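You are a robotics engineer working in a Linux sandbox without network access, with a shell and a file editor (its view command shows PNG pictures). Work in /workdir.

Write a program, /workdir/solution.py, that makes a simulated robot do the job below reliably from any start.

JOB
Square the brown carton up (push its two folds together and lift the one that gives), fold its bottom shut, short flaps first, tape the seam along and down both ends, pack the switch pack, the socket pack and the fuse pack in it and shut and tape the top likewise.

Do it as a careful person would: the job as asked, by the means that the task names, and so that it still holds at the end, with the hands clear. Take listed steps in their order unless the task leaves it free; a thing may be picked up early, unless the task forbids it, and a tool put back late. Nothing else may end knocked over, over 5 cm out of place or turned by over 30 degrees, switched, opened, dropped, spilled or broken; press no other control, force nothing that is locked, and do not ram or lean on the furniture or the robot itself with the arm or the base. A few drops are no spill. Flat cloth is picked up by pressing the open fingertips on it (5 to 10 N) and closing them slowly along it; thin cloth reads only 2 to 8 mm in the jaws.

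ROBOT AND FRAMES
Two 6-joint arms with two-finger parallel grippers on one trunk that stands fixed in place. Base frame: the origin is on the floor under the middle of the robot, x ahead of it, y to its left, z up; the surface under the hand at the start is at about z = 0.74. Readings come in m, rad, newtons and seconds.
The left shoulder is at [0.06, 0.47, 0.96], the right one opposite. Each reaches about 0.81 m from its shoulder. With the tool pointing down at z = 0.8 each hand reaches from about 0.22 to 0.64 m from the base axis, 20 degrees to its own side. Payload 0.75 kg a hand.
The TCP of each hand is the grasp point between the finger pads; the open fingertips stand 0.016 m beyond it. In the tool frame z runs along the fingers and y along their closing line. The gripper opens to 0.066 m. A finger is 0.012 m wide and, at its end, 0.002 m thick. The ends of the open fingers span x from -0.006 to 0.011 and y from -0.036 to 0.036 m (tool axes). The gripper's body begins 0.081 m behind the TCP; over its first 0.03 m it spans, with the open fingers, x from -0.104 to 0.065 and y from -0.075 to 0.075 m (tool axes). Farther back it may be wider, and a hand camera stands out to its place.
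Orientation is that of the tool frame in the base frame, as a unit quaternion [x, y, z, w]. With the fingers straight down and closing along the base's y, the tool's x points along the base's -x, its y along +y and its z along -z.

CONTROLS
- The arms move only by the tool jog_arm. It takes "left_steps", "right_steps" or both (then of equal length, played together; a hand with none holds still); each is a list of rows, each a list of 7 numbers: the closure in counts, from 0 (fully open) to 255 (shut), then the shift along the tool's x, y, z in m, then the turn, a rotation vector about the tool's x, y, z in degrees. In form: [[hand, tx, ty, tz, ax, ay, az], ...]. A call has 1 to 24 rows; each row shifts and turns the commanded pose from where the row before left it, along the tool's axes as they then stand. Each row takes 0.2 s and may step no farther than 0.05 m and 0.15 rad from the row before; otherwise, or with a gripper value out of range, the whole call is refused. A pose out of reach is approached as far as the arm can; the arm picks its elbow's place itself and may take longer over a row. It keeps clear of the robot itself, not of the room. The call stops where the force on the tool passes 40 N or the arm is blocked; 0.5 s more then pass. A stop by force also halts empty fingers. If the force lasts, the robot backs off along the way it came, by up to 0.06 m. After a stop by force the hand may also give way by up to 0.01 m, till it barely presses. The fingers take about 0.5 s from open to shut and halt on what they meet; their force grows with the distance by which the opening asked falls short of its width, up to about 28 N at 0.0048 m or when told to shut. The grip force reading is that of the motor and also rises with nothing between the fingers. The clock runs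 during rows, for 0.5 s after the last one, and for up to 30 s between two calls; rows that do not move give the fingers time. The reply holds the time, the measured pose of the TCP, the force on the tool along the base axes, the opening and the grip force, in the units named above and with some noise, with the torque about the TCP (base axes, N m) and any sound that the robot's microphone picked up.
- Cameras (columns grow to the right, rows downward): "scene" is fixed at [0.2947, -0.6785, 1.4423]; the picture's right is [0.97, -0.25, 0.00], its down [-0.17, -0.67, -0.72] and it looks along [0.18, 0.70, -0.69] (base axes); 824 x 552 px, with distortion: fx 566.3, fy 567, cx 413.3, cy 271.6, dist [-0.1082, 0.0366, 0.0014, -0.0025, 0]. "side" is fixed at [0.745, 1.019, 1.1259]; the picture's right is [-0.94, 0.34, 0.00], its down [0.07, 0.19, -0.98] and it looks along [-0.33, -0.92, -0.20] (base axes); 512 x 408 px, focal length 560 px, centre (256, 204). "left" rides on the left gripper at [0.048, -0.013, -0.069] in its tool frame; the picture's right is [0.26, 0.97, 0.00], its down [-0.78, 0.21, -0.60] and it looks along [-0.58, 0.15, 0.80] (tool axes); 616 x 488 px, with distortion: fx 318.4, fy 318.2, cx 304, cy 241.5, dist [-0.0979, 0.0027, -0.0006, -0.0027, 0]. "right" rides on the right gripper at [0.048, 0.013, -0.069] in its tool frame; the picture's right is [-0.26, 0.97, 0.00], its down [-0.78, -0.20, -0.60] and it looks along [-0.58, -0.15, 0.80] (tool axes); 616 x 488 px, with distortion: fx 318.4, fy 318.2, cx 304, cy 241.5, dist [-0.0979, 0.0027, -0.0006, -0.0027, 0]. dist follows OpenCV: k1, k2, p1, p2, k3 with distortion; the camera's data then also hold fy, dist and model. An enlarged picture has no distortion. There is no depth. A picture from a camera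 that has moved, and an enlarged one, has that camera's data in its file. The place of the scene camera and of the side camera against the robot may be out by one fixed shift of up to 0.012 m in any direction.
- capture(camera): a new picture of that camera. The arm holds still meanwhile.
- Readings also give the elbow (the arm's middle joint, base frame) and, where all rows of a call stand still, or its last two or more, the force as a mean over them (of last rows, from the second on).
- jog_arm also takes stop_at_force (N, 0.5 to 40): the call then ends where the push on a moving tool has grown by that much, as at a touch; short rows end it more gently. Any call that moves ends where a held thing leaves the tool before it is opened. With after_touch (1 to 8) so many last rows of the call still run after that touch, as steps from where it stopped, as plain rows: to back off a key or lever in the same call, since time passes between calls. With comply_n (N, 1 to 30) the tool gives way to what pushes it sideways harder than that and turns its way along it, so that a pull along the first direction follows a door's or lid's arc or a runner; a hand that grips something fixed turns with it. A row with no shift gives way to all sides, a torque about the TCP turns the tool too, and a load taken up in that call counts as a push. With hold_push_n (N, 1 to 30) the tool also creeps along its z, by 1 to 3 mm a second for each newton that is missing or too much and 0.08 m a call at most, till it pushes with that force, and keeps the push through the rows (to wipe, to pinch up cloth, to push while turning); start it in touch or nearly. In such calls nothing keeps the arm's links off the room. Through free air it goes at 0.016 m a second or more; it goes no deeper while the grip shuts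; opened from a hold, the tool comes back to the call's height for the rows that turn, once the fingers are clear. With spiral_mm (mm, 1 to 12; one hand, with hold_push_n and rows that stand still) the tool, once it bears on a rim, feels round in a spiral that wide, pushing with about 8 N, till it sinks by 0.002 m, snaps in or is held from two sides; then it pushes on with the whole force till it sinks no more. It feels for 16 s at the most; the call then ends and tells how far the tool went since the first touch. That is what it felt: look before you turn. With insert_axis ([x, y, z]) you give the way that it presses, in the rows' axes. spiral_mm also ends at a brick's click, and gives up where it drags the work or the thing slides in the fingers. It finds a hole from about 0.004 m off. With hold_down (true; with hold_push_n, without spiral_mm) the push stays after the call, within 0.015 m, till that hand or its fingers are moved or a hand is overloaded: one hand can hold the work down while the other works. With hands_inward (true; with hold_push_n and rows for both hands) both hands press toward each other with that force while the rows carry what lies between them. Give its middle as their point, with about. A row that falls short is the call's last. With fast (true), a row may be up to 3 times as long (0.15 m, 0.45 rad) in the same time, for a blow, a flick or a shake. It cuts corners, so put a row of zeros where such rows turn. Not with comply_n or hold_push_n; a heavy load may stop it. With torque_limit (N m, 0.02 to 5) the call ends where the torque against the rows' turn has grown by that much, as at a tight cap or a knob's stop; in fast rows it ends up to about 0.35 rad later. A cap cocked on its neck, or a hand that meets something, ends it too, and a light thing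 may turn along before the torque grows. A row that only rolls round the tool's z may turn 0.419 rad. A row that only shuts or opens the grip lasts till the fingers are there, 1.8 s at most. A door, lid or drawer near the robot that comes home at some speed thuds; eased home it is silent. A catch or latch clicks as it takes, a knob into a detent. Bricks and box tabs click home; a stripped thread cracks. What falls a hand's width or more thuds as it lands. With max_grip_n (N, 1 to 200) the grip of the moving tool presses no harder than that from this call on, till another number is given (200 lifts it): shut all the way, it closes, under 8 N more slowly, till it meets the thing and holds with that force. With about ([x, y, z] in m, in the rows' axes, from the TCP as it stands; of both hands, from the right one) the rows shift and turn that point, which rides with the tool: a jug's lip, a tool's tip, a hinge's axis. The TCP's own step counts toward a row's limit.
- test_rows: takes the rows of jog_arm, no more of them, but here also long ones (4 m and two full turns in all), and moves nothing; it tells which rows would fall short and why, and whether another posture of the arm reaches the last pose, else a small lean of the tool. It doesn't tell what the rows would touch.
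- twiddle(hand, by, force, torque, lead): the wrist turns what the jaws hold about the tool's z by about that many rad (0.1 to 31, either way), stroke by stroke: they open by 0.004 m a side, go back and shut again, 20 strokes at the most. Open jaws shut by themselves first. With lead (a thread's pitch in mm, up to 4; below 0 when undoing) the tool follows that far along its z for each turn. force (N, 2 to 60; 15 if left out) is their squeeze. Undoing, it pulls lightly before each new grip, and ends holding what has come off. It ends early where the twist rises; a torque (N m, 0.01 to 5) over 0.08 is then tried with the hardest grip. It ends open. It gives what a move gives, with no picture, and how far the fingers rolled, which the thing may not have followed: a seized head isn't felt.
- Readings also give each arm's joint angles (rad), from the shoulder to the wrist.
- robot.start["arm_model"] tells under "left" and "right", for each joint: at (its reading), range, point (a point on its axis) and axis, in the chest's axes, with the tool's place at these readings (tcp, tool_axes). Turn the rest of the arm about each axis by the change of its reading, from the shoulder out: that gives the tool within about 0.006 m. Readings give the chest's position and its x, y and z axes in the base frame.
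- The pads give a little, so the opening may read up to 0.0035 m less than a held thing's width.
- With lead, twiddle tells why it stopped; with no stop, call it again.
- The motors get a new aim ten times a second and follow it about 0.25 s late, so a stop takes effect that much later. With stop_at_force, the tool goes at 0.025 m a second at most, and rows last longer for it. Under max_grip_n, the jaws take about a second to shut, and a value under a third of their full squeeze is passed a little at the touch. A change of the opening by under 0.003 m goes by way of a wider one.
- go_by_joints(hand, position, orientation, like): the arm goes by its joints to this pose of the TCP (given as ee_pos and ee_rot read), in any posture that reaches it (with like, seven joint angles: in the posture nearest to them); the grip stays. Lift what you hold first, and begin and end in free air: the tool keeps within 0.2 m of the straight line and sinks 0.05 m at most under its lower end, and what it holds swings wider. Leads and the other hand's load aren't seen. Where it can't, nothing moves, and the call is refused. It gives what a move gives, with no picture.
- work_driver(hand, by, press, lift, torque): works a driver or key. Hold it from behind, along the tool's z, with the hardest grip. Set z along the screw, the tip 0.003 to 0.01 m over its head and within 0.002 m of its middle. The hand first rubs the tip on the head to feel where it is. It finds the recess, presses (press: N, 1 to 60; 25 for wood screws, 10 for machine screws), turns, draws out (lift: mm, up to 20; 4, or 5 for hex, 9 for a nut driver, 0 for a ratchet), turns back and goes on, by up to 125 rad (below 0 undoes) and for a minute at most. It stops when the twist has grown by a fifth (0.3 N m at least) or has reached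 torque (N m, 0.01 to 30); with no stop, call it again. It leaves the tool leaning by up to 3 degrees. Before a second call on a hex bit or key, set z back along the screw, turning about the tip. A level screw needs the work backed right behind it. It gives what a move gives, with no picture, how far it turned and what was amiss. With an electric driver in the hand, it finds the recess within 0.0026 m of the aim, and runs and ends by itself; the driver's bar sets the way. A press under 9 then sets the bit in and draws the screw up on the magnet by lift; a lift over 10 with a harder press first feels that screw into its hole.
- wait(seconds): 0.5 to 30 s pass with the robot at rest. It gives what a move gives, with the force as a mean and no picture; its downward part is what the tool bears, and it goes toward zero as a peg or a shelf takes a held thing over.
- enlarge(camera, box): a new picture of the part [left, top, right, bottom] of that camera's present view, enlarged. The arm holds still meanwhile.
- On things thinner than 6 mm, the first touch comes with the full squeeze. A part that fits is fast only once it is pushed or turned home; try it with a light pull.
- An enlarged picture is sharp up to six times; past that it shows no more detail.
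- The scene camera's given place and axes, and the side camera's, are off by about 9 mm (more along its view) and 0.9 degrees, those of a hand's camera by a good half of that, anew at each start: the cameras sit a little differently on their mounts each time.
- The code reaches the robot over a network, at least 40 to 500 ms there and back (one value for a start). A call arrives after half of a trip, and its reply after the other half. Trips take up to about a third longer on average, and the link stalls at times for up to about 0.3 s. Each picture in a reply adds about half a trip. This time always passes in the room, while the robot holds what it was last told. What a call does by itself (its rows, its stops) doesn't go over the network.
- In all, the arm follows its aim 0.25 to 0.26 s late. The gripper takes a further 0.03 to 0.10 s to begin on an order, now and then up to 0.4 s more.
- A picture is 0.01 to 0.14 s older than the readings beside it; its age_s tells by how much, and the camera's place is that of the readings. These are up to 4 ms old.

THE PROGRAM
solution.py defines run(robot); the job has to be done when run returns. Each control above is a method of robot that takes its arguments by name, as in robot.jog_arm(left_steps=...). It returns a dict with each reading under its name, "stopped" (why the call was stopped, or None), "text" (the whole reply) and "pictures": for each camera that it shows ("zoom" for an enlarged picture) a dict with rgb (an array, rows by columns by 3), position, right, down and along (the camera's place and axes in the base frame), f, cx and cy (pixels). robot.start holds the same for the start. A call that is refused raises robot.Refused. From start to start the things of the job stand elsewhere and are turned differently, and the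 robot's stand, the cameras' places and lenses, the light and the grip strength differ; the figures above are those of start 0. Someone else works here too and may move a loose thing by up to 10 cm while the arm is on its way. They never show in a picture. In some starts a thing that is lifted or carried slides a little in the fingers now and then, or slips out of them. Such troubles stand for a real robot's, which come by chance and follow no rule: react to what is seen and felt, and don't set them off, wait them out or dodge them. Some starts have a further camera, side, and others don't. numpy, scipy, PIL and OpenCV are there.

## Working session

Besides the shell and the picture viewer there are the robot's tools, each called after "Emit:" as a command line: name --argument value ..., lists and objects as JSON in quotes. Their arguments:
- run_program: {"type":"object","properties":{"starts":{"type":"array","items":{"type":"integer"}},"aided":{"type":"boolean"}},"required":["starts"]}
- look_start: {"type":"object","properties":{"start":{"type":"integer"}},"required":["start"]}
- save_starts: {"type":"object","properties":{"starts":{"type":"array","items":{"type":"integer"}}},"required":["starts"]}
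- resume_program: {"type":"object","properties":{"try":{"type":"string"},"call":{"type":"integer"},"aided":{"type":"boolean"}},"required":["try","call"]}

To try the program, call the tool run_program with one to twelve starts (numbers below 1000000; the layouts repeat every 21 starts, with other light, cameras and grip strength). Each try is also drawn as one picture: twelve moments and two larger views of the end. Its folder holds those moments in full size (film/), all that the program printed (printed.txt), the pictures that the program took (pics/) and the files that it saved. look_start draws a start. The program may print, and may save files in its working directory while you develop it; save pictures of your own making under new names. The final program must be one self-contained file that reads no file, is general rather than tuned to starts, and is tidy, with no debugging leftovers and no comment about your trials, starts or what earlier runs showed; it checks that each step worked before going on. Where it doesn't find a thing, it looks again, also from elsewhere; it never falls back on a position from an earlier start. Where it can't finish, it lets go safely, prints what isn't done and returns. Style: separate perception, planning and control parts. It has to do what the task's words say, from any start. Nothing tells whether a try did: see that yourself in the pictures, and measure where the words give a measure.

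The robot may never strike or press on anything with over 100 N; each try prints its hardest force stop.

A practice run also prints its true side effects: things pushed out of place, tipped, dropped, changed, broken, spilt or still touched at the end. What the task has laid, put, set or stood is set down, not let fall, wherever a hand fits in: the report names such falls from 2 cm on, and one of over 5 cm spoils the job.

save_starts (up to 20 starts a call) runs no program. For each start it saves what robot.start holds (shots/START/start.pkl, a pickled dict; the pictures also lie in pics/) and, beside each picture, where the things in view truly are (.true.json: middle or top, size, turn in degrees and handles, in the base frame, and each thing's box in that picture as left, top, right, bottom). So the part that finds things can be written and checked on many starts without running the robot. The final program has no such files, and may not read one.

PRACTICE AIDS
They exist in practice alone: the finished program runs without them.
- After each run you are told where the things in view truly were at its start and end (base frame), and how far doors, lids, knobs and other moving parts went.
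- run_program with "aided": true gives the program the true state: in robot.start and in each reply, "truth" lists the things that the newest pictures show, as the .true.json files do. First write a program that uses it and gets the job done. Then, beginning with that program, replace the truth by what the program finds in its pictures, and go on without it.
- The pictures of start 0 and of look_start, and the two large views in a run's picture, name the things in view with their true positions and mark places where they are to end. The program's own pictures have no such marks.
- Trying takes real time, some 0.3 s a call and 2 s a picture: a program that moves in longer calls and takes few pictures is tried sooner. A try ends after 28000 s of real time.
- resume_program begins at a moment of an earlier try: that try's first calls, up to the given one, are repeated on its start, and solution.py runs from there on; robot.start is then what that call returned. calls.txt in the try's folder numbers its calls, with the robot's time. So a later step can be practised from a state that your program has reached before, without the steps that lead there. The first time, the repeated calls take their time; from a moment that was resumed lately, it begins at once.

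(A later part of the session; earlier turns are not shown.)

```bash
cd /workdir; cat src/p5_views.py src/p6_fitting.py
```

```text
# ======================================================================================
# Perception: pictures and calibration
# ======================================================================================

# Postures from which the hands' cameras see the whole table, with every joint at varied angles.
SURVEY = {"left": [[0.98, 0.21, 1.71, 0.06, 0.7, 0.44], [1.07, 0.31, 1.73, -0.96, 1.09, -0.72],
                   [0.69, 0.6, 0.96, 0.1, 1.83, 0.34], [0.73, 0.56, 0.76, 0.4, 1.69, 0.68],
                   [0.18, 0.27, 1.29, 0.52, 1.68, -0.55], [-0.28, 0.15, 1.93, 1.02, 1.55, 0.06],
                   [-0.01, 0.01, 2.05, -2.33, -1.43, 2.46], [0.91, 0.62, 0.8, 2.78, -1.47, 1.74]],
          "right": [[0.78, 0.22, 1.46, 0.11, 1.36, 0.47], [1.09, 0.4, 1.48, -0.61, 1.69, 0.55],
                    [1.11, 0.19, 1.92, -0.84, 1.3, -0.51], [1.2, 0.31, 1.11, -0.61, 1.77, -2.16],
                    [1.05, 0.76, 0.88, -0.85, 1.96, -1.43], [0.41, 0.41, 0.94, -0.43, 1.99, -1.66],
                    [-0.04, 0.1, 1.55, 0.58, 1.58, -0.42], [-0.24, 0.05, 1.86, -2.14, -1.45, -2.33]]}
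FINGER_OUTLINE = np.array([[x, y, z] for xs, ys, z in (((-0.003, 0.008), (0, 0.003), 0.016),
                                                       ((-0.047, 0.021), (0.012, 0.042), -0.056))
                           for x in xs for y in ys])
BALL = unit([point for point in itertools.product((-1, 0, 1), repeat=3) if any(point)])


def camera_pose(picture):
    return np.array(picture["position"]), np.column_stack([picture[key] for key in ("right", "down", "along")])


def given_mount(reading, hand):
    """The place of a hand's camera in the tool's frame, as the robot gives it."""
    position, axes = camera_pose(reading["pictures"][hand])
    tool = Rotation.from_quat(reading[hand + "_ee_rot"]).as_matrix()
    return tool.T @ (position - reading[hand + "_ee_pos"]), from_rotvec(to_rotvec(tool.T @ axes))


class View:
    """A picture from a hand's camera, freed of distortion. `free` is false where it shows the robot."""

    def __init__(self, picture, hand, mount, arms, postures, openings):
        self.arms, self.hand, self.postures, self.openings = arms, hand, dict(postures), dict(openings)
        self.f, self.middle = picture["f"], vec(picture["cx"], picture["cy"])
        pinhole = np.array([[self.f, 0, self.middle[0]], [0, self.f, self.middle[1]], [0, 0, 1]])
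        lens = pinhole + np.diag([0, picture.get("fy", self.f) - self.f, 0])
        self.rgb = cv2.undistort(np.ascontiguousarray(picture["rgb"][..., :3]), lens,
                                 np.array(picture.get("dist", [0.0] * 5)), None, pinhole)
        position, axes = camera_pose(picture)
        tool = from_rotvec(to_rotvec(axes)) @ mount[1].T
        fine = arms[hand].read_joints(position - tool @ mount[0], tool, postures[hand][4] < 0)
        if np.abs(fine - postures[hand]).max() < 0.015:
            self.postures[hand] = fine
        self.place()

    def place(self):
        """Work out the camera's pose and the robot's outline from the arms' present calibration."""
        arm = self.arms[self.hand]
        point, tool = arm.pose(self.postures[self.hand], at=np.zeros(3))
        self.position, self.axes = point + tool @ arm.camera[0], tool @ arm.camera[1]
        hidden = np.zeros(self.rgb.shape[:2], np.uint8)
        for side in (1, -1):
            finger = (FINGER_OUTLINE + self.openings[self.hand] / 2 * Y) * vec(1, side, 1)
            self.paint(hidden, point + finger @ tool.T)
        partner = other(self.hand)
        centres, radii = self.arms[partner].spheres(self.postures[partner], self.openings[partner])
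        first = FINGERS + len(BODY_SPHERES)
        for k, (centre, radius) in enumerate(zip(centres, radii + 0.012)):
            if not first <= k < first + len(self.arms[partner].held):
                self.paint(hidden, centre + radius * BALL)
        self.free = cv2.dilate(hidden, np.ones((11, 11), np.uint8)) == 0

    def paint(self, image, points, scale=1.0):
        """Fill in the outline of a convex body, in an image of that scale."""
        if ((points - self.position) @ self.axes[:, 2]).max() > 0.01:
            pixels = (np.clip(self.project(points), -9999, 9999) + 0.5) * scale - 0.5
            cv2.fillConvexPoly(image, cv2.convexHull(np.round(16 * pixels).astype(np.int32)), 1, shift=4)

    def rays(self, pixels):
        flat = (pixels - self.middle) / self.f
        return np.concatenate([flat, np.ones_like(flat[..., :1])], -1) @ self.axes.T

    def project(self, points):
        """Pixels of points; those behind the camera land far outside the picture."""
        local = (points - self.position) @ self.axes
        return self.middle + self.f * local[..., :2] / np.maximum(local[..., 2:], 0.005)

    def sample(self, image, pixels):
        """An image's values at pixels (rows by columns by 2), 0 outside of it."""
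        return cv2.remap(image, np.clip(pixels, -9, 9999).astype(np.float32), None, cv2.INTER_LINEAR)


def match_views(views):
    """Pairs of features: the indices of the two views, and the two rays in their cameras' axes."""
    sift, features, pairs = cv2.SIFT_create(1200, contrastThreshold=0.015), [], []
    for view in views:
        free = ndimage.binary_erosion(view.free, iterations=4).astype(np.uint8)
        keys, codes = sift.detectAndCompute(cv2.cvtColor(view.rgb, cv2.COLOR_RGB2GRAY), free)
        if len(keys) < 20:
            features.append(None)
            continue
        flat = (np.array([key.pt for key in keys]) - 0.25 - view.middle) / view.f
        features.append((np.c_[flat, np.ones(len(flat))], np.sqrt(codes / codes.sum(1, keepdims=True))))
    for i, j in itertools.combinations([k for k, own in enumerate(features) if own is not None], 2):
        likeness = features[i][1] @ features[j][1].T
        best = likeness.argmax(1)
        rows = np.arange(len(best))
        nearest = likeness[rows, best]
        mutual = nearest >= likeness.max(0)[best]
        likeness[rows, best] = 0
        good = mutual & (1 - nearest < 0.6 * (1 - likeness.max(1)))
        if good.sum() < 12:
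            continue
        a, b = features[i][0][good], features[j][0][best[good]]
        _, agree = cv2.findEssentialMat(a[:, :2], b[:, :2], np.eye(3), cv2.RANSAC, 0.99, 1.2 / views[i].f, 300)
        if agree is not None and np.count_nonzero(agree) >= 12:
            chosen = np.random.default_rng(0).permutation(np.flatnonzero(agree))[:60]
            pairs += [(i, j, a[k], b[k]) for k in chosen]
    if len(pairs) < 100:
        raise Failure("the pictures have too little in common to calibrate the arms")
    return [np.array(column) for column in zip(*pairs)]


def softened(misses, scale, weights=1.0):
    """Residuals whose squares grow only slowly for misses beyond the scale."""
    return np.sign(misses) * scale * np.sqrt(weights * np.log1p((misses / scale) ** 2))


class Calibration:
    """Joint offsets, arm seats and camera mounts under which the rays of matched features meet."""

    SPREAD = np.tile(np.r_[[0.05] * 6, [0.005] * 3, [0.01] * 2, [0.004] * 3, [0.007] * 3], 2)

    def __init__(self, views, mounts):
        self.views, self.mounts = views, mounts
        self.first, self.second, *self.rays = match_views(views)
        self.values = np.zeros(len(self.SPREAD))
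        for scale in (12, 3, 1):
            self.values = least_squares(self.residuals, self.values, x_scale=self.SPREAD, max_nfev=12,
                                        args=(scale,)).x
        self.adopt(self.values)

    def apply(self, values):
        for hand, own in zip(HANDS, values.reshape(2, -1)):
            arm, views = self.views[0].arms[hand], [view for view in self.views if view.hand == hand]
            arm.offsets, arm.seat = own[:6], (own[6:9], from_rotvec([*own[9:11], 0]))
            arm.camera = self.mounts[hand][0] + own[11:14], from_rotvec(own[14:]) @ self.mounts[hand][1]
            poses = arm.pose(np.array([view.postures[hand] for view in views]), at=arm.camera[0])
            for view, position, tool in zip(views, *poses):
                view.position, view.axes = position, tool @ arm.camera[1]

    def adopt(self, values):
        self.values = values
        self.apply(values)
        for view in self.views:
            view.place()

    def ray_pairs(self):
        positions, axes = (np.array(own) for own in zip(*((view.position, view.axes) for view in self.views)))
        a, b = (np.einsum("nij,nj->ni", axes[index], rays) for index, rays in zip((self.first, self.second), self.rays))
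        return positions[self.first], positions[self.second] - positions[self.first], a, b

    def misses(self):
        """By how many pixels the rays of each pair miss each other."""
        _, base, a, b = self.ray_pairs()
        across_a, across_b = np.cross(base, a), np.cross(base, b)
        return self.views[0].f * (across_a * b).sum(1) / np.sqrt((across_a ** 2 + across_b ** 2).sum(1))

    def residuals(self, values, scale=1.0):
        self.apply(values)
        return np.r_[softened(self.misses(), scale, 0.5), 2 * values / self.SPREAD]

    def points(self):
        """Where the rays meet."""
        origin, base, a, b = self.ray_pairs()
        normal = np.cross(a, b)
        depth = (np.cross(base, b) * normal).sum(1) / np.maximum((normal ** 2).sum(1), 1e-9)
        sound = (np.abs(self.misses()) < 1) & (depth > 0.1) & (np.linalg.norm(normal, axis=1) > 0.15)
        return (origin + depth[:, None] * a)[sound]


# ======================================================================================
# Perception: fitting models to pictures
# ======================================================================================

def tones(rgb):
    """Logarithms of red over green, blue over green, and brightness."""
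    red, green, blue = np.moveaxis(np.log(np.asarray(rgb, np.float32) + 6), -1, 0)
    return np.stack([red - green, blue - green, np.maximum(red, green)], -1)


def between(values, low, high, soft):
    return np.clip(np.minimum(values - low, high - values) / soft + 0.5, 0, 1)


# Ranges of the three tones, counted from those of the flat carton.
PLAIN_CARD = vec(0.22, -0.33, 5.15)
COLOURS = {"card": ((-0.16, 0.16), (-0.2, 0.14), (-0.5, 0.6)),
           "carton": ((-0.09, 0.13), (-0.2, 0.09), (-1.5, 0.45)),
           "table": ((-0.14, 0.12), (0.08, 0.33), (-1.9, -0.25)),
           "switch pack": ((-2, -0.42), (-4, -0.1), (-1.3, 1.5)),
           "socket pack": ((-0.6, -0.2), (0.12, 0.6), (-2.6, -0.25)),
           "fuse pack": ((0.14, 0.9), (-3, -0.17), (-1.1, 1.5)),
           "red": ((0.32, 3), (-0.22, 0.6), (-1.8, 1.5)),
           "gun": ((0.12, 3), (-3, 0.6), (-1.8, 1.5))}


def colour_map(view, colour, card):
    """How well each pixel has the colour, from 0 to 1. `card` holds each camera's tones of the carton."""
    values = tones(cv2.GaussianBlur(view.rgb, (0, 0), 1.0)) - card[view.hand]
    return np.prod([between(values[..., k], *COLOURS[colour][k], soft)
                    for k, soft in enumerate((0.05, 0.05, 0.2))], axis=0).astype(np.float32)


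class Plane:
    """A level grid over the table, on which the views can be laid."""

    def __init__(self, height, step=0.004, low=(0.1, -0.68), high=(0.86, 0.42)):
        self.step = step
        xs, ys = np.arange(low[0], high[0], step), np.arange(low[1], high[1], step)
        self.points = np.stack([*np.meshgrid(xs, ys), np.full((len(ys), len(xs)), height)], -1)

    def mean(self, views, images):
        """The images' mean at each point, and the weight of the views behind it."""
        total = weight = 0
        for view, image in zip(views, images):
            pixels = view.project(self.points)
            seen = view.sample(view.free.astype(np.float32), pixels) * unit(view.position - self.points)[..., 2] ** 2
            total, weight = total + seen * view.sample(image, pixels), weight + seen
        return (total / np.maximum(weight, 1e-3)).astype(np.float32), weight

    def best_match(self, values, boxes, yaws, rim=0.012):
        """Where the boxes' footprint has high values inside and low ones round it: score, x, y, yaw."""
        size = math.ceil((max(np.linalg.norm(box.corners()[:, :2], axis=1).max() for box in boxes) + rim) / self.step)
        patch = np.dstack([*np.meshgrid(*[np.arange(-size, size + 1) * self.step] * 2), np.zeros((2 * size + 1,) * 2)])
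        best = (-1.0, 0, 0, 0)
        for yaw in yaws:
            gap = np.min([box.distance(patch @ turn(Z, yaw) + box.centre[2] * Z) for box in boxes], axis=0)
            inside, around = gap < 0, (gap > 0) & (gap < rim)
            score = cv2.filter2D(values, -1, inside / inside.sum() - 0.8 * around / around.sum(),
                                 borderType=cv2.BORDER_CONSTANT)
            at = np.unravel_index(score.argmax(), score.shape)
            best = max(best, (float(score[at]), *self.points[at][:2], yaw))
        return best


def fit_outline(make, starts, steps, views, maps, others, scale=0.3):
    """Search for the values whose solids, `make(values)`, best cover the colour in the views.

    Returns them with the share of their outline's area that has the colour.
    """
    evidence, known = [], []
    nearest = [min(np.linalg.norm(box.centre - view.position) for box in make(starts[0])) for view in views]
    for view, colour, depth in zip(views, maps, nearest):
        covered = (~view.free).astype(np.uint8)
        for box in others:
            if np.linalg.norm(box.centre - view.position) < depth + 0.03:
                view.paint(covered, box.corners())
        known.append(cv2.resize(1 - covered.astype(np.float32), None, fx=scale, fy=scale, interpolation=cv2.INTER_AREA))
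        evidence.append(cv2.resize(colour - 0.45, None, fx=scale, fy=scale, interpolation=cv2.INTER_AREA) * known[-1])

    def cover(values, images):
        bodies, total = [box.corners() for box in make(values)], 0.0
        for view, image in zip(views, images):
            mask = np.zeros(image.shape, np.uint8)
            for body in bodies:
                view.paint(mask, body, scale)
            total += float((image * mask).sum())
        return total

    def climb(values, score, factor):
        for _ in range(12):
            before = score
            for step in np.diag(steps * factor):
                for sign in (1, -1):
                    while (trial := cover(values + sign * step, evidence)) > score + 0.5:
                        values, score = values + sign * step, trial
            if score == before:
                break
        return score, values

    climbed = [climb(values, cover(values, evidence), 4) for values in map(np.array, starts)]
    score, values = max(climbed, key=lambda result: result[0])
    for factor in (2, 1, 0.5):
        score, values = climb(values, score, factor)
    area = cover(values, known)
    return values, (score / area + 0.45 if area > 25 else 0.0)


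def match_edges(view, solids, others, points, directions, reach):
    """For edge points that the view shows: their index, normal, found place along it, and weight."""
    index = np.flatnonzero(~np.any([box.hides(points, view.position) for box in solids + others], axis=0))
    pixels = view.project(points[index])
    tangent = view.project(points[index] + 0.001 * directions[index]) - pixels
    length = np.linalg.norm(tangent, axis=1)
    tangent = tangent / np.maximum(length, 1e-6)[:, None]
    normal = tangent[:, ::-1] * vec(-1, 1)
    offsets = np.arange(-reach - 1, reach + 1.1, 0.5)
    lines = pixels[:, None] + offsets[:, None] * normal[:, None]
    if not len(index):
        return index, normal, np.zeros(0), np.zeros(0), np.zeros(0, bool)
    body = np.zeros((2 * view.free.shape[0], 2 * view.free.shape[1]), np.uint8)
    for box in solids:
        view.paint(body, box.corners(), 2.0)
    within = view.sample(body, 2 * lines + 0.5) > 0
    middle = len(offsets) // 2
    outline = within[:, middle - 2] != within[:, middle + 2]
    usable = (view.sample(view.free.astype(np.uint8), lines).all(1) & (length > 0.25)
              & (outline | within.all(1)))
    smooth = np.sqrt(cv2.GaussianBlur(view.rgb.astype(np.float32), (0, 0), 0.7) + 4)
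    profile = sum(view.sample(smooth, lines + along * tangent[:, None]) for along in (-2, 0, 2)) / 3
    change = np.linalg.norm(profile[:, 2:] - profile[:, :-2], axis=-1)
    peaks = (change[:, 1:-1] >= change[:, :-2]) & (change[:, 1:-1] >= change[:, 2:])
    liking = peaks * np.sqrt(change[:, 1:-1]) * np.exp(-0.5 * (offsets[2:-2] / reach) ** 2)
    best, rows = liking.argmax(1) + 1, np.arange(len(index))
    before, peak, after = (change[rows, best + k] for k in (-1, 0, 1))
    found = offsets[best + 1] + 0.25 * np.clip((after - before) / np.maximum(2 * peak - before - after, 1e-6), -1, 1)
    weight = peaks.any(1) * np.clip((peak - 0.12) / 0.5, 0, 1) * np.where(outline, 1, 0.6)
    return [column[usable] for column in (index, normal, (pixels * normal).sum(1) + found, weight, outline)]


def fit_edges(make, values, spread, views, others, reaches=(6, 4, 2.5), spacing=0.008, further=None):
    """Refine values so that the edges of `make(values)` lie on edges in the views.

    Returns them with the share of the outline that does. `further(values)` gives more residuals.
    """
    start = np.array(values, float)
    samples = [box.edges(spacing) for box in make(start)]

    def edge_points(solids):
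        return np.vstack([box.centre + (own * box.half) @ box.axes.T for box, (own, _) in zip(solids, samples)])

    for reach in reaches:
        solids = make(values)
        directions = np.vstack([own @ box.axes.T for box, (_, own) in zip(solids, samples)])
        matches = [match_edges(view, solids, others, edge_points(solids), directions, reach) for view in views]
        weight, outline = (np.concatenate([match[k] for match in matches]) for k in (3, 4))

        def misses(trial):
            points = edge_points(make(trial))
            return np.concatenate([(view.project(points[index]) * normal).sum(1) - found
                                   for view, (index, normal, found, _, _) in zip(views, matches)])

        def residuals(trial):
            return np.r_[softened(misses(trial), reach / 3, weight), (trial - start) / spread,
                         further(trial) if further else ()]

        values = least_squares(residuals, values, x_scale=spread, max_nfev=6).x
    agree = (np.abs(misses(values)) < 1.5) & (weight > 0.15) & outline
    return values, agree.sum() / max(outline.sum(), 15)
```

```bash
cd /workdir; cat src/p7_eyes.py; cat dev/d1.py dev/off.py dev/st.py
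```

```text
# ======================================================================================
# Perception: finding the things
# ======================================================================================

# Before the survey, everything low over the table or far out on it counts as taken.
UNSEEN = [block("unseen", (0.2, -0.8, 0.7), (1, 0.6, 0.86)), block("unseen", (0.66, -0.8, 0.7), (1, 0.6, 1.2))]


def leaflet_box(points):
    """The space that the slanted leaflet at the back of the table takes, from points seen on it."""
    points = points[(points[:, 2] > 0.79) & (points[:, 2] < 1.1) & (points[:, 0] > 0.55) & (np.abs(points[:, 1]) < 0.5)]
    if len(points) < 60:
        return block("leaflet", (0.7, -0.45, TABLE), (1, 0.4, 1.05))
    on = np.ones(len(points), bool)
    for tolerance in (0.08, 0.03, 0.012, 0.006):
        middle = np.median(points[on], axis=0)
        normal = np.linalg.svd(points[on] - middle, full_matrices=False)[2][2]
        on = np.abs((points - middle) @ normal) < tolerance
    axes = frame(normal * np.sign(normal[0]), Z)
    across = np.percentile((points[on] - middle) @ axes[:, 0], (0.5, 99.5)) + (-0.03, 0.03)
    foot = (TABLE - middle[2]) / axes[2, 1]
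    return block("leaflet", (across[0], foot, -0.003), (across[1], foot + 0.33, 0.1)).placed(middle, axes)


class Eyes:
    """Takes pictures with the hands' cameras and keeps the scene up to date from them."""

    def __init__(self, control, mover, scene):
        self.control, self.mover, self.planner, self.scene = control, mover, mover.planner, scene
        self.mounts = {hand: given_mount(control.reading, hand) for hand in HANDS}
        self.card = {hand: PLAIN_CARD for hand in HANDS}
        for hand in HANDS:
            control.arms[hand].camera = self.mounts[hand]

    def take(self, hand):
        control = self.control
        return View(control.capture(hand), hand, self.mounts[hand], control.arms,
                    {own: control.measured(own) for own in HANDS}, control.opening)

    def maps(self, views, colour):
        return [colour_map(view, colour, self.card) for view in views]

    def spot(self, views, colour, height, boxes, yaws, plane=None):
        """The best place for a footprint of that colour at that height: score, x, y, yaw."""
        plane = plane or Plane(height)
        return plane.best_match(plane.mean(views, self.maps(views, colour))[0], boxes, yaws)

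    def survey(self):
        """Look the table over, calibrate the arms by it and find everything."""
        self.scene.fixtures, views = UNSEEN, []
        for attempt in range(3):
            for hand in HANDS:
                self.mover.park(other(hand))
                for posture in SURVEY[hand]:
                    varied = np.array(posture) + attempt * vec(0.06, -0.04, 0, 0, -0.08, 0.25)
                    self.mover.reach(hand, varied, hold=2, settle=False)
                    views.append(self.take(hand))
            if self.study(views[-24:]):
                return
        raise Failure("not all of the things were found on the table")

    def study(self, views):
        calibration = Calibration(views, self.mounts)
        flat = Carton(0, 0, 0)
        found = [self.spot(views, "card", 0.75, [block("", (-0.185, -0.125, -1), (0.185, 0.125, 1))],
                           range(-140, -39, 4), Plane(0.75, 0.006))]
        self.learn_card(views, Carton(*found[0][1:]))
        found += [self.spot(views, name, TABLE + size[2], Pack(name, 0, 0, 0, size).boxes(), range(0, 180, 6))
                  for name, size in PACK_SIZES.items()]
        found.append(self.spot(views, "red", TABLE + 0.049, [GUN_PARTS[0], GUN_PARTS[2]], range(-180, 180, 4)))
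        if min(score for score, *_ in found) < 0.3 or np.median(np.abs(calibration.misses())) > 1:
            return False
        count = len(calibration.values)

        def make(values):
            calibration.apply(values[:count])
            carton, *packs, gun = values[count:].reshape(-1, 3)
            self.scene.carton, self.scene.gun = Carton(*carton), Gun(*gun)
            self.scene.packs = {name: Pack(name, *place, size) for (name, size), place in zip(PACK_SIZES.items(), packs)}
            return self.scene.boxes(without=("unseen", "platform", "leaflet", "beyond"))

        values, support = fit_edges(make, np.r_[calibration.values, np.array(found)[:, 1:].ravel()],
                                    np.r_[Calibration.SPREAD, [0.02, 0.02, 5] * len(found)], views, [],
                                    reaches=(10, 6, 4, 2.5), spacing=0.012,
                                    further=lambda trial: calibration.residuals(trial[:count]))
        make(values)
        calibration.adopt(values[:count])
        self.scene.table = self.table_outline(views)
        right_edge = self.scene.table[:, 1].min()
        self.scene.fixtures = [leaflet_box(calibration.points()),
                               block("beyond", (0.6, -1.2, TABLE), (1.2, right_edge - 0.03, 1.1))]
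        self.support = support
        return support > 0.5

    def learn_card(self, views, carton):
        """Colours are judged against that of the carton, as each camera sees it."""
        points = np.array([[carton.at(along, carton.rise, height) for along in np.linspace(-0.14, 0.14, 15)]
                           for height in np.linspace(-0.1, 0.1, 11)])
        for hand in HANDS:
            seen = np.vstack([view.sample(view.rgb, view.project(points))[
                view.sample(view.free.astype(np.uint8), view.project(points)) > 0]
                for view in views if view.hand == hand])
            if len(seen) > 30:
                self.card[hand] = np.median(tones(seen), axis=0)

    def table_outline(self, views):
        """A convex polygon round the things that is known to be table top."""
        plane = Plane(TABLE)
        wood = plane.mean(views, self.maps(views, "table"))[0] > 0.5
        things = [*self.scene.packs.values(), self.scene.gun]
        gaps = np.min([box.distance(plane.points) for thing in things for box in thing.boxes()], axis=0)
        labels, _ = ndimage.label(ndimage.binary_opening(wood, iterations=3))
        near = np.unique(labels[(gaps < 0.04) & (labels > 0)])
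        inside = np.isin(labels, near) | (gaps < 0.002)
        return cv2.convexHull(plane.points[inside][:, :2].astype(np.float32))[:, 0]


import pickle
def run(robot):
    c = Control(robot); scene = Scene(); pl = Planner(c, scene); mv = Mover(c, pl)
    scene.fixtures = [block("unseen", (0.2, -0.8, 0.7), (1, 0.6, 0.86)), block("unseen", (0.66, -0.8, 0.7), (1, 0.6, 1.2))]
    mounts = {h: given_mount(robot.start, h) for h in HANDS}
    for h in HANDS: c.arms[h].camera = mounts[h]
    raw = []; truth = {}
    def keep(pic, h, r):
        raw.append((pic, h, {k: c.measured(k) for k in HANDS}, dict(c.opening)))
        t = r.get('truth')
        for x in (t['things'] if isinstance(t, dict) else t): truth[x['name']] = x
    for h in HANDS: keep(robot.start['pictures'][h], h, robot.start)
    for h in HANDS:
        mv.park(other(h))
        for q in SURVEY[h]:
            mv.reach(h, np.array(q), hold=2, settle=False)
            r = robot.capture(camera=h); c.note(r); keep(r['pictures'][h], h, r)
    r = robot.capture(camera='scene')
    for x in (r['truth']['things'] if isinstance(r['truth'], dict) else r['truth']): truth[x['name']] = x
    for p, *_ in raw: p['rgb'] = cv2.imencode('.png', p['rgb'])[1]
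    pickle.dump((raw, mounts, truth), open('survey.pkl', 'wb'))
import glob,pickle,sys,time
exec(compile(''.join(open(f).read() for f in sorted(glob.glob('/workdir/src/p[1-9]_*.py'))),'prog','exec'))
np.set_printoptions(precision=3,suppress=True,linewidth=200)
def survey(run):
    raw,mounts,truth=pickle.load(open(f'/workdir/runs/{run}/survey.pkl','rb'))
    arms={h:Arm(h) for h in HANDS}
    for h in HANDS: arms[h].camera=mounts[h]
    views=[]
    for p,h,q,o in raw:
        p['rgb']=cv2.imdecode(p['rgb'],1); views.append(View(p,h,mounts[h],arms,q,o))
    return views,mounts,truth
def calibrated(run):
    import os
    views,mounts,truth=survey(run); f=f'/workdir/runs/{run}/cal2.pkl'; arms=views[0].arms
    if os.path.exists(f):
        pts,miss,c=pickle.load(open(f,'rb'))
        for h in HANDS: arms[h].offsets,arms[h].camera=c[h]
        for v in views: v.place()
    else:
        pts,miss=calibrate(views,mounts); pickle.dump((pts,miss,{h:(arms[h].offsets,arms[h].camera) for h in HANDS}),open(f,'wb'))
    return views,pts,miss,truth
def sheet(ims,cols,w,name='a'):
    ims=[cv2.resize(i,(w,int(i.shape[0]*w/i.shape[1])),interpolation=cv2.INTER_AREA) for i in ims]
    ims=[i if i.ndim==3 else np.dstack([i]*3) for i in ims]
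    ims+=[ims[0]*0]*(-len(ims)%cols)
    cv2.imwrite(f'/workdir/v/{name}.png',np.vstack([np.hstack(ims[i:i+cols]) for i in range(0,len(ims),cols)])[...,::-1])
exec(open('/workdir/dev/off.py').read())
out=[]
for run in sys.argv[1:]:
    views,mounts,truth=survey(run); e=Eyes.__new__(Eyes); e.mounts=mounts; e.card={h:PLAIN_CARD for h in HANDS}; e.scene=S=Scene(); t0=time.time()
    ok=e.study(views); t=truth['brown carton']; tc=np.array(t['centre'])+.075*heading(t['yaw']); g=truth['red tape gun']
    T=np.array([[*tc[:2],t['yaw']]]+[[*truth[n]['centre'][:2],truth[n]['yaw']] for n in PACK_SIZES]+[[*g['handles'][0][:2],g['yaw']]])
    F=np.array([[o.x,o.y,o.yaw] for o in (S.carton,*S.packs.values(),S.gun)]); a,b=F[:4,:2]@[1,1j],T[:4,:2]@[1,1j]
    r=np.exp(1j*np.angle(((b-b.mean())*(a-a.mean()).conj()).sum())); d=((F[:,:2]@[1,1j]-a.mean())*r+b.mean()-T[:,:2]@[1,1j])*1000
    print(run,ok,'%.2f %.0fs'%(e.support,time.time()-t0),'common',np.round((a.mean()-b.mean())*1000),'%.1f'%np.degrees(np.angle(r)),'rest',np.round(d,1),np.round(wrap(F[:,2]+np.degrees(np.angle(r))-T[:,2],180),1))
    def gun(v):
        P=[block('',(v[0],-v[2],-.016),(v[1],v[2],.016)),Drum('',vec(v[3],v[4],v[9]),np.eye(3),vec(v[5],v[5],.024)),Drum('',vec(v[3],v[4],v[9]),np.eye(3),vec(v[6],v[6],.0245)),Drum('',vec(v[7],v[8],0),np.eye(3),vec(.0125,.0125,.026))]
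        o=(T[4,:2]@[1,1j]-b.mean())/r+a.mean(); G=Gun(o.real,o.imag,T[4,2]-np.degrees(np.angle(r))); return [x.placed(G.centre,G.axes) for x in P]
    print('   ',np.round(fit_edges(gun,vec(-.06,.064,.011,.132,.029,.055,.038,.236,-.0325,0),np.full(10,.005),views,[],spacing=.004)[0]*1000,1))
    pickle.dump((S.carton.__dict__,S.gun.__dict__,[p.__dict__ for p in S.packs.values()],[f.__dict__ for f in S.fixtures],S.table),open(f'/workdir/runs/{run}/scene.pkl','wb'))
    pl=Plane(TABLE,.002); im=np.dstack([pl.mean(views,[v.rgb[...,k].astype('f4') for v in views])[0] for k in range(3)]).astype('u1')
    px=lambda p:np.round((p[:,:2]-pl.points[0,0,:2])/.002).astype(np.int32)
    cv2.polylines(im,[px(S.table)],True,(0,255,255))
    for b in S.boxes(): cv2.polylines(im,[cv2.convexHull(px(b.corners()))],True,(255,0,255))
    w=pl.mean(views,e.maps(views,'table'))[0]
    out+=[im[::-1],(np.dstack([w]*3)*255).astype('u1')[::-1]]
sheet(out,6,280,'s%d'%len(sys.argv))
```

```bash
cd /workdir/dev; for f in e6 e7 e20 e28 e29 e31; do echo "#### $f"; cat $f.py; done
```

```text
#### e6
def run(robot):
    g=Rig(robot)
    def tool(inward,tilt,sgn):
        co,si=cs(tilt); return frame(-Z*co+inward*si,sgn*inward)
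    def tip(P,R): return P-R@A(0.002,0,0.016)
    W=lambda: g.truth['right wall']['now']
    tl=tr=30; hl=0.002; hr=0.007
    t=g.truth['brown carton']; c=A(t['centre']); c[2]=0.74; u=rz(t['yaw'])@A(1,0,0)
    Lf=c-0.11*u; Rf=c+0.26*u; gr=255; K=c+0.11*u
    RL=tool(u,tl,-1); RR=tool(-u,tr,1)
    g.both((tip(Lf-0.02*u+0.04*Z,RL),RL,gr),(tip(Rf+0.02*u+0.04*Z,RR),RR,gr),free=True)
    g.both((tip(Lf-0.02*u+0.02*Z,RL),RL,gr),(tip(Rf+0.02*u+0.02*Z,RR),RR,gr),free=True); g.show('left'); g.show('right')
    g.both((tip(Lf-0.02*u-0.008*Z,RL),RL),(tip(Rf+0.02*u-0.008*Z,RR),RR),step=0.006)
    dl,dr=[(g.pose(h)[0]-g.aim[h][0])*Z-0.008*Z for h in H]
    z0={h:g.pose(h)[0][2] for h in H}
    dl=dl+hl*Z; dr=dr+hr*Z
    for k,(a,th,tl) in enumerate(((-.012,2,30),(0.004,2,30),(0.012,2,30),(0.02,4,30),(0.026,6,30),(0.028,9,30),(0.028,13,30),(.024,18,30),(.02,25,33),(.015,35,37),(.012,50,42),(.01,70,47),(.01,90,50),(.01,105,55),(.01,90,55),(.01,75,55),(.01,60,55),(.0,45,55),(-.02,30,55))):
        co,si=cs(th); P=K+0.15*co*u+(0.15*si-0.0052)*Z; d=unit(Lf-P); RL=tool(u,tl,-1)
        g.both((tip(Lf+a*u+dl,RL),RL),(tip(P+a*d+dr,RR),RR),step=0.006)
        print(th,g.carton(),g.force('left'),g.force('right'),[np.round((g.pose(h)[0]-g.aim[h][0])*1000) for h in H])
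        if th in (25,70,105): g.zoom_at('side',c+0.05*Z,0.25)
        if g.last['stopped']: break
    g.both((tip(Lf-0.04*u+.02*Z,RL),RL),(tip(Rf+0.03*u+0.12*Z,RR),RR)); print(g.carton())
    robot.wait(seconds=10);g.zoom_at('side',c+0.05*Z,0.25); print(g.carton())
#### e7
def run(robot):
    g=Rig(robot); print(g.carton())
    t=g.truth['brown carton']; c=A(t['centre']); c[2]=0.74; u=rz(t['yaw'])@A(1,0,0); v=np.cross(Z,u)
    pl,RL=g.pose('left'); pr,RR=g.pose('right')
    g.both((pl,RL),(pr-0.01*Z-0.006*u,RR),step=.005); print(g.carton())
    g.both((pl-0.04*u,RL),(pr-0.02*Z-0.012*u,RR),step=.008); print(g.carton())
    g.path({'left':[(pl-0.08*u+0.01*Z,RL),(pl-0.12*u+0.15*Z,RL)]}); print(g.carton())
    for k in range(5):
        g.go('right',pr-(0.04+0.02*k)*Z-0.012*u,step=.005); print(g.carton(),g.force('right'))
    g.zoom_at('side',c+0.05*Z,0.25)
    for k in range(5):
        g.go('right',pr-(0.09-0.035*k)*Z-0.012*u,step=.005); print(g.carton(),g.force('right'))
    g.note(robot.wait(seconds=20)); print(g.carton())
    g.zoom_at('side',c+0.05*Z,0.25)
#### e20
def run(robot):
    g=Rig(robot); g.cap('scene'); status(g)
    C,B=boxpose(g); u=B[:,0]; C0=C; C=C+.01*Z
    C1=A(.38,-.09,C[2]+.11); Bs=[expm(-u*math.radians(f))@B for f in (30,60,90)]
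    B2=rz(-45-np.degrees(math.atan2(u[1],u[0])))@Bs[-1]; C2=A(.38,-.09,.74+.126); G=.1135
    K=[[(C+.14*Z,B,20,0,.16)],[(C,B,20,0,.13)],[(C,B,20,0,G)],[(C+.04*Z,B,15,0,G),(C1,B,0,0,G)],[(C1,b,0,0,G) for b in Bs],[(C2+.04*Z,B2,0,30,G)],[(C2-.002*Z,B2,0,30,G)],[(C2,B2,0,30,.135)],[(C2+.12*Z,B2,0,35,.14)]]
    SY={}
    for h in H:
        SY[h],f=choose(h,{sy:[clamp(h,sy,*k) for ks in K for k in ks] for sy in(1,-1)},g.q[h])
        approach(g,h,clamp(h,SY[h],*K[0][0]),f)
    def go(keys,**kw):
        g.path({h:[clamp(h,SY[h],*k) for k in keys] for h in H},**kw); status(g); print('    ',errs(g))
    hi=dict(hands_inward=True,hold_push_n=3)
    go(K[1],free=True); go(K[2],step=.008); go(K[2],hold=8,**hi)
    go(K[3],**hi); go(K[4],**hi); go(K[5],**hi); go(K[6],step=.008,**hi); go(K[7],step=.01); go(K[8],free=True)
    g.zoom_at('scene',C+.05*Z,.28)
#### e28
def pair(g,names,Rf,K,tag,pics=()):
    C,B=boxpose(g); u=B[:,0]
    PN={h:part(g,n)[0] for h,n in zip(H,names)}
    d=unit((PN['right']-PN['left'])*A(1,1,0))
    def pose(h,sy,th,r,tilt,gr=255,off=.0035):
        n=d if h=='left' else -d
        R=frame(Rf(h,n,u,tilt),sy*n)
        c,s=cs(th); tip=PN[h]+r*(c*Z+s*n)+off*(s*Z-c*n)
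        R=within(h,tip,R); return tipat(tip,R),R,gr
    SY={}
    for h in H:
        SY[h],f=choose(h,{sy:[pose(h,sy,*k) for ks in K for k in ks] for sy in(1,-1)},g.q[h])
        approach(g,h,pose(h,SY[h],*K[0][0]),f)
    for i,ks in enumerate(K[1:]):
        g.path({h:[pose(h,SY[h],*k) for k in ks] for h in H},step=.01); status(g,tag+str(ks[-1][0]))
        if tag=='S' and i==0: g.note(g.r.wait(seconds=8)); status(g,'held')
        if i in pics: g.zoom_at('scene',C+.05*Z,.22)
        if tag=='L' and i==1 and min(g.truth[n]['now'] for n in names)<12: 
            g.path({h:[pose(h,SY[h],*k) for k in K[0]] for h in H},step=.02); return False
    return True
def short(g,mx):
    return pair(g,('left bottom flap','right bottom flap'),lambda h,n,u,t:lean((n,t)),[[(10,.14,25)],[(60,.055,22),(90,.055,15),(120,.055,10),(mx,.055,5)],[(120,.055,10),(90,.055,15),(60,.055,22),(10,.14,25)]],'S')
def long(g):
    return pair(g,('back bottom flap','front bottom flap'),lambda h,n,u,t:lean((n,t)) if h=='right' else lean((n,t-25),(u,38)),
      [[(0,.12,30,255,.025)],[(0,.055,30,255,.02)],[(0,.055,30),(30,.055,30)],[(45,.052,32)],[(60,.05,35)],[(75,.045,38)],[(90,.045,40)],[(100,.045,40)],[(60,.05,35),(20,.1,30)]],'L',(6,7))
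def run(robot):
    g=Rig(robot); g.cap('scene'); status(g)
    for mx in (138,144,150,158):
        short(g,mx)
        if long(g): break
#### e29
def run(robot):
    g=Rig(robot); g.cap('scene'); status(g)
    names=('back bottom flap','front bottom flap')
    C,B=boxpose(g); u=B[:,0]
    PN={h:part(g,n)[0] for h,n in zip(H,names)}
    d=unit((PN['right']-PN['left'])*A(1,1,0)); bias={h:np.zeros(3) for h in H}
    def pose(h,sy,th,r,t,gr=255,off=.0035):
        n=d if h=='left' else -d
        R=frame(lean((n,t)) if h=='right' else lean((n,t-25),(u,38)),sy*n)
        c,s=cs(th); tip=PN[h]+r*(c*Z+s*n)+off*(s*Z-c*n)
        R=within(h,tip,R); return tipat(tip,R)+bias[h],R,gr
    K=[[(0,.12,30,255,.025)],[(0,.058,30,255,.02)],[(0,.058,30)],[(12,.058,30)],[(25,.058,30)],[(40,.056,32)],[(55,.054,35)],[(70,.05,38)],[(82,.048,40)],[(92,.048,40)]]
    SY={}
    for h in H:
        SY[h],f=choose(h,{sy:[pose(h,sy,*k) for ks in K for k in ks] for sy in(1,-1)},g.q[h])
        approach(g,h,pose(h,SY[h],*K[0][0]),f)
    for i,ks in enumerate(K[1:]):
        g.path({h:[pose(h,SY[h],*k) for k in ks] for h in H},step=.01); status(g,ks[-1][0])
        for h in H:
            e=g.aim[h][0]-g.pose(h)[0]; bias[h]=e*min(1,.025/np.linalg.norm(e))*.8
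        print('    ',errs(g))
    g.zoom_at('scene',C+.05*Z,.22);g.zoom_at('side',C+.05*Z,.22); g.note(robot.wait(seconds=6)); status(g)
    bias={h:np.zeros(3) for h in H}
    g.path({h:[pose(h,SY[h],*k) for k in [(60,.06,35),(20,.1,30),(10,.14,30)]] for h in H},step=.02); status(g)
    g.zoom_at('scene',C+.05*Z,.22)
#### e31
def gunframe(g):
    t=g.truth['red tape gun']; c=A(t['centre']); d=unit(c-A(t['handles'][0])); p,R=g.pose('right')
    gy=-R[:,1]; gz=unit(np.cross(d,gy)); G=np.column_stack([d,np.cross(gz,d),gz])@rz(-11.5)
    ro=c+G@A(.141,-.05,0)
    print('  gun t_eff %.0f'%np.degrees(math.atan2(R[:,2]@G[:,0],-R[:,2]@G[:,2])),'tool-y in G',np.round(G.T@R[:,1],2),'roller in G',np.round(G.T@(ro-p),3),'w',g.last['right_grip_width'],g.force('right'))
    return ro,G
def run(robot):
    g=Rig(robot); g.cap('scene'); status(g)
    g.go('left',A(.28,.12,1.08),free=True)
    g.go('right',A(.3,-.3,1.1)); g.jmove('right',A(.42,-.38,1.0),DOWN); g.cap('right')
    G=g.truth['red tape gun']; T=ry(-46)@DOWN@rz(180)
    Rg=rz(G['yaw']); hp=A(G['handles'][0]); gp=hp+Rg@A(0.045,0,-0.005); R=Rg@T
    sy,f=choose('right',{1:[(gp+.14*Z,R),(gp,R)]},g.q['right'])
    g.jmove('right',gp+0.14*Z,R,flip=f,g=0,free=True); print(np.round(np.degrees(g.q['right'])))
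    g.go('right',gp+0.04*Z,R,free=True); g.go('right',gp,R,step=.008); g.show('right'); gunframe(g)
    g.zoom_at('scene',gp,.2)
    g.go('right',g=255,max_grip_n=200); gunframe(g)
    g.go('right',gp+0.2*Z,R,step=.015,hold=2); g.show('right','lift'); gunframe(g)
    g.zoom_at('scene',gp+.2*Z,.2)
    C,B=boxpose(g); u=B[:,0]; az=np.degrees(math.atan2(u[1],u[0]))
    def gpose(P,pit):
        Gm=rz(az)@ry(pit)@rx(90); return P-Gm@A(.19,-.033,0),Gm@T
    top=C+.054*Z
    K=[gpose(top+a*u+z*Z,pit) for a,z,pit in ((.18,.04,85),(.13,-.045,85),(.12,.012,70),(0,.012,55),(-.1135,.012,45),(-.126,-.04,35),(-.13,-.04,65))]
    sy,f=choose('right',{1:K},g.q['right'])
    g.jmove('right',*K[0],f); print(np.round(np.degrees(g.q['right']))); g.show('right'); g.cap('side'); ro,G=gunframe(g)
    g.zoom_at('side',ro+.08*Z,.22); g.zoom_at('side',ro,.07); g.cap('right')
```

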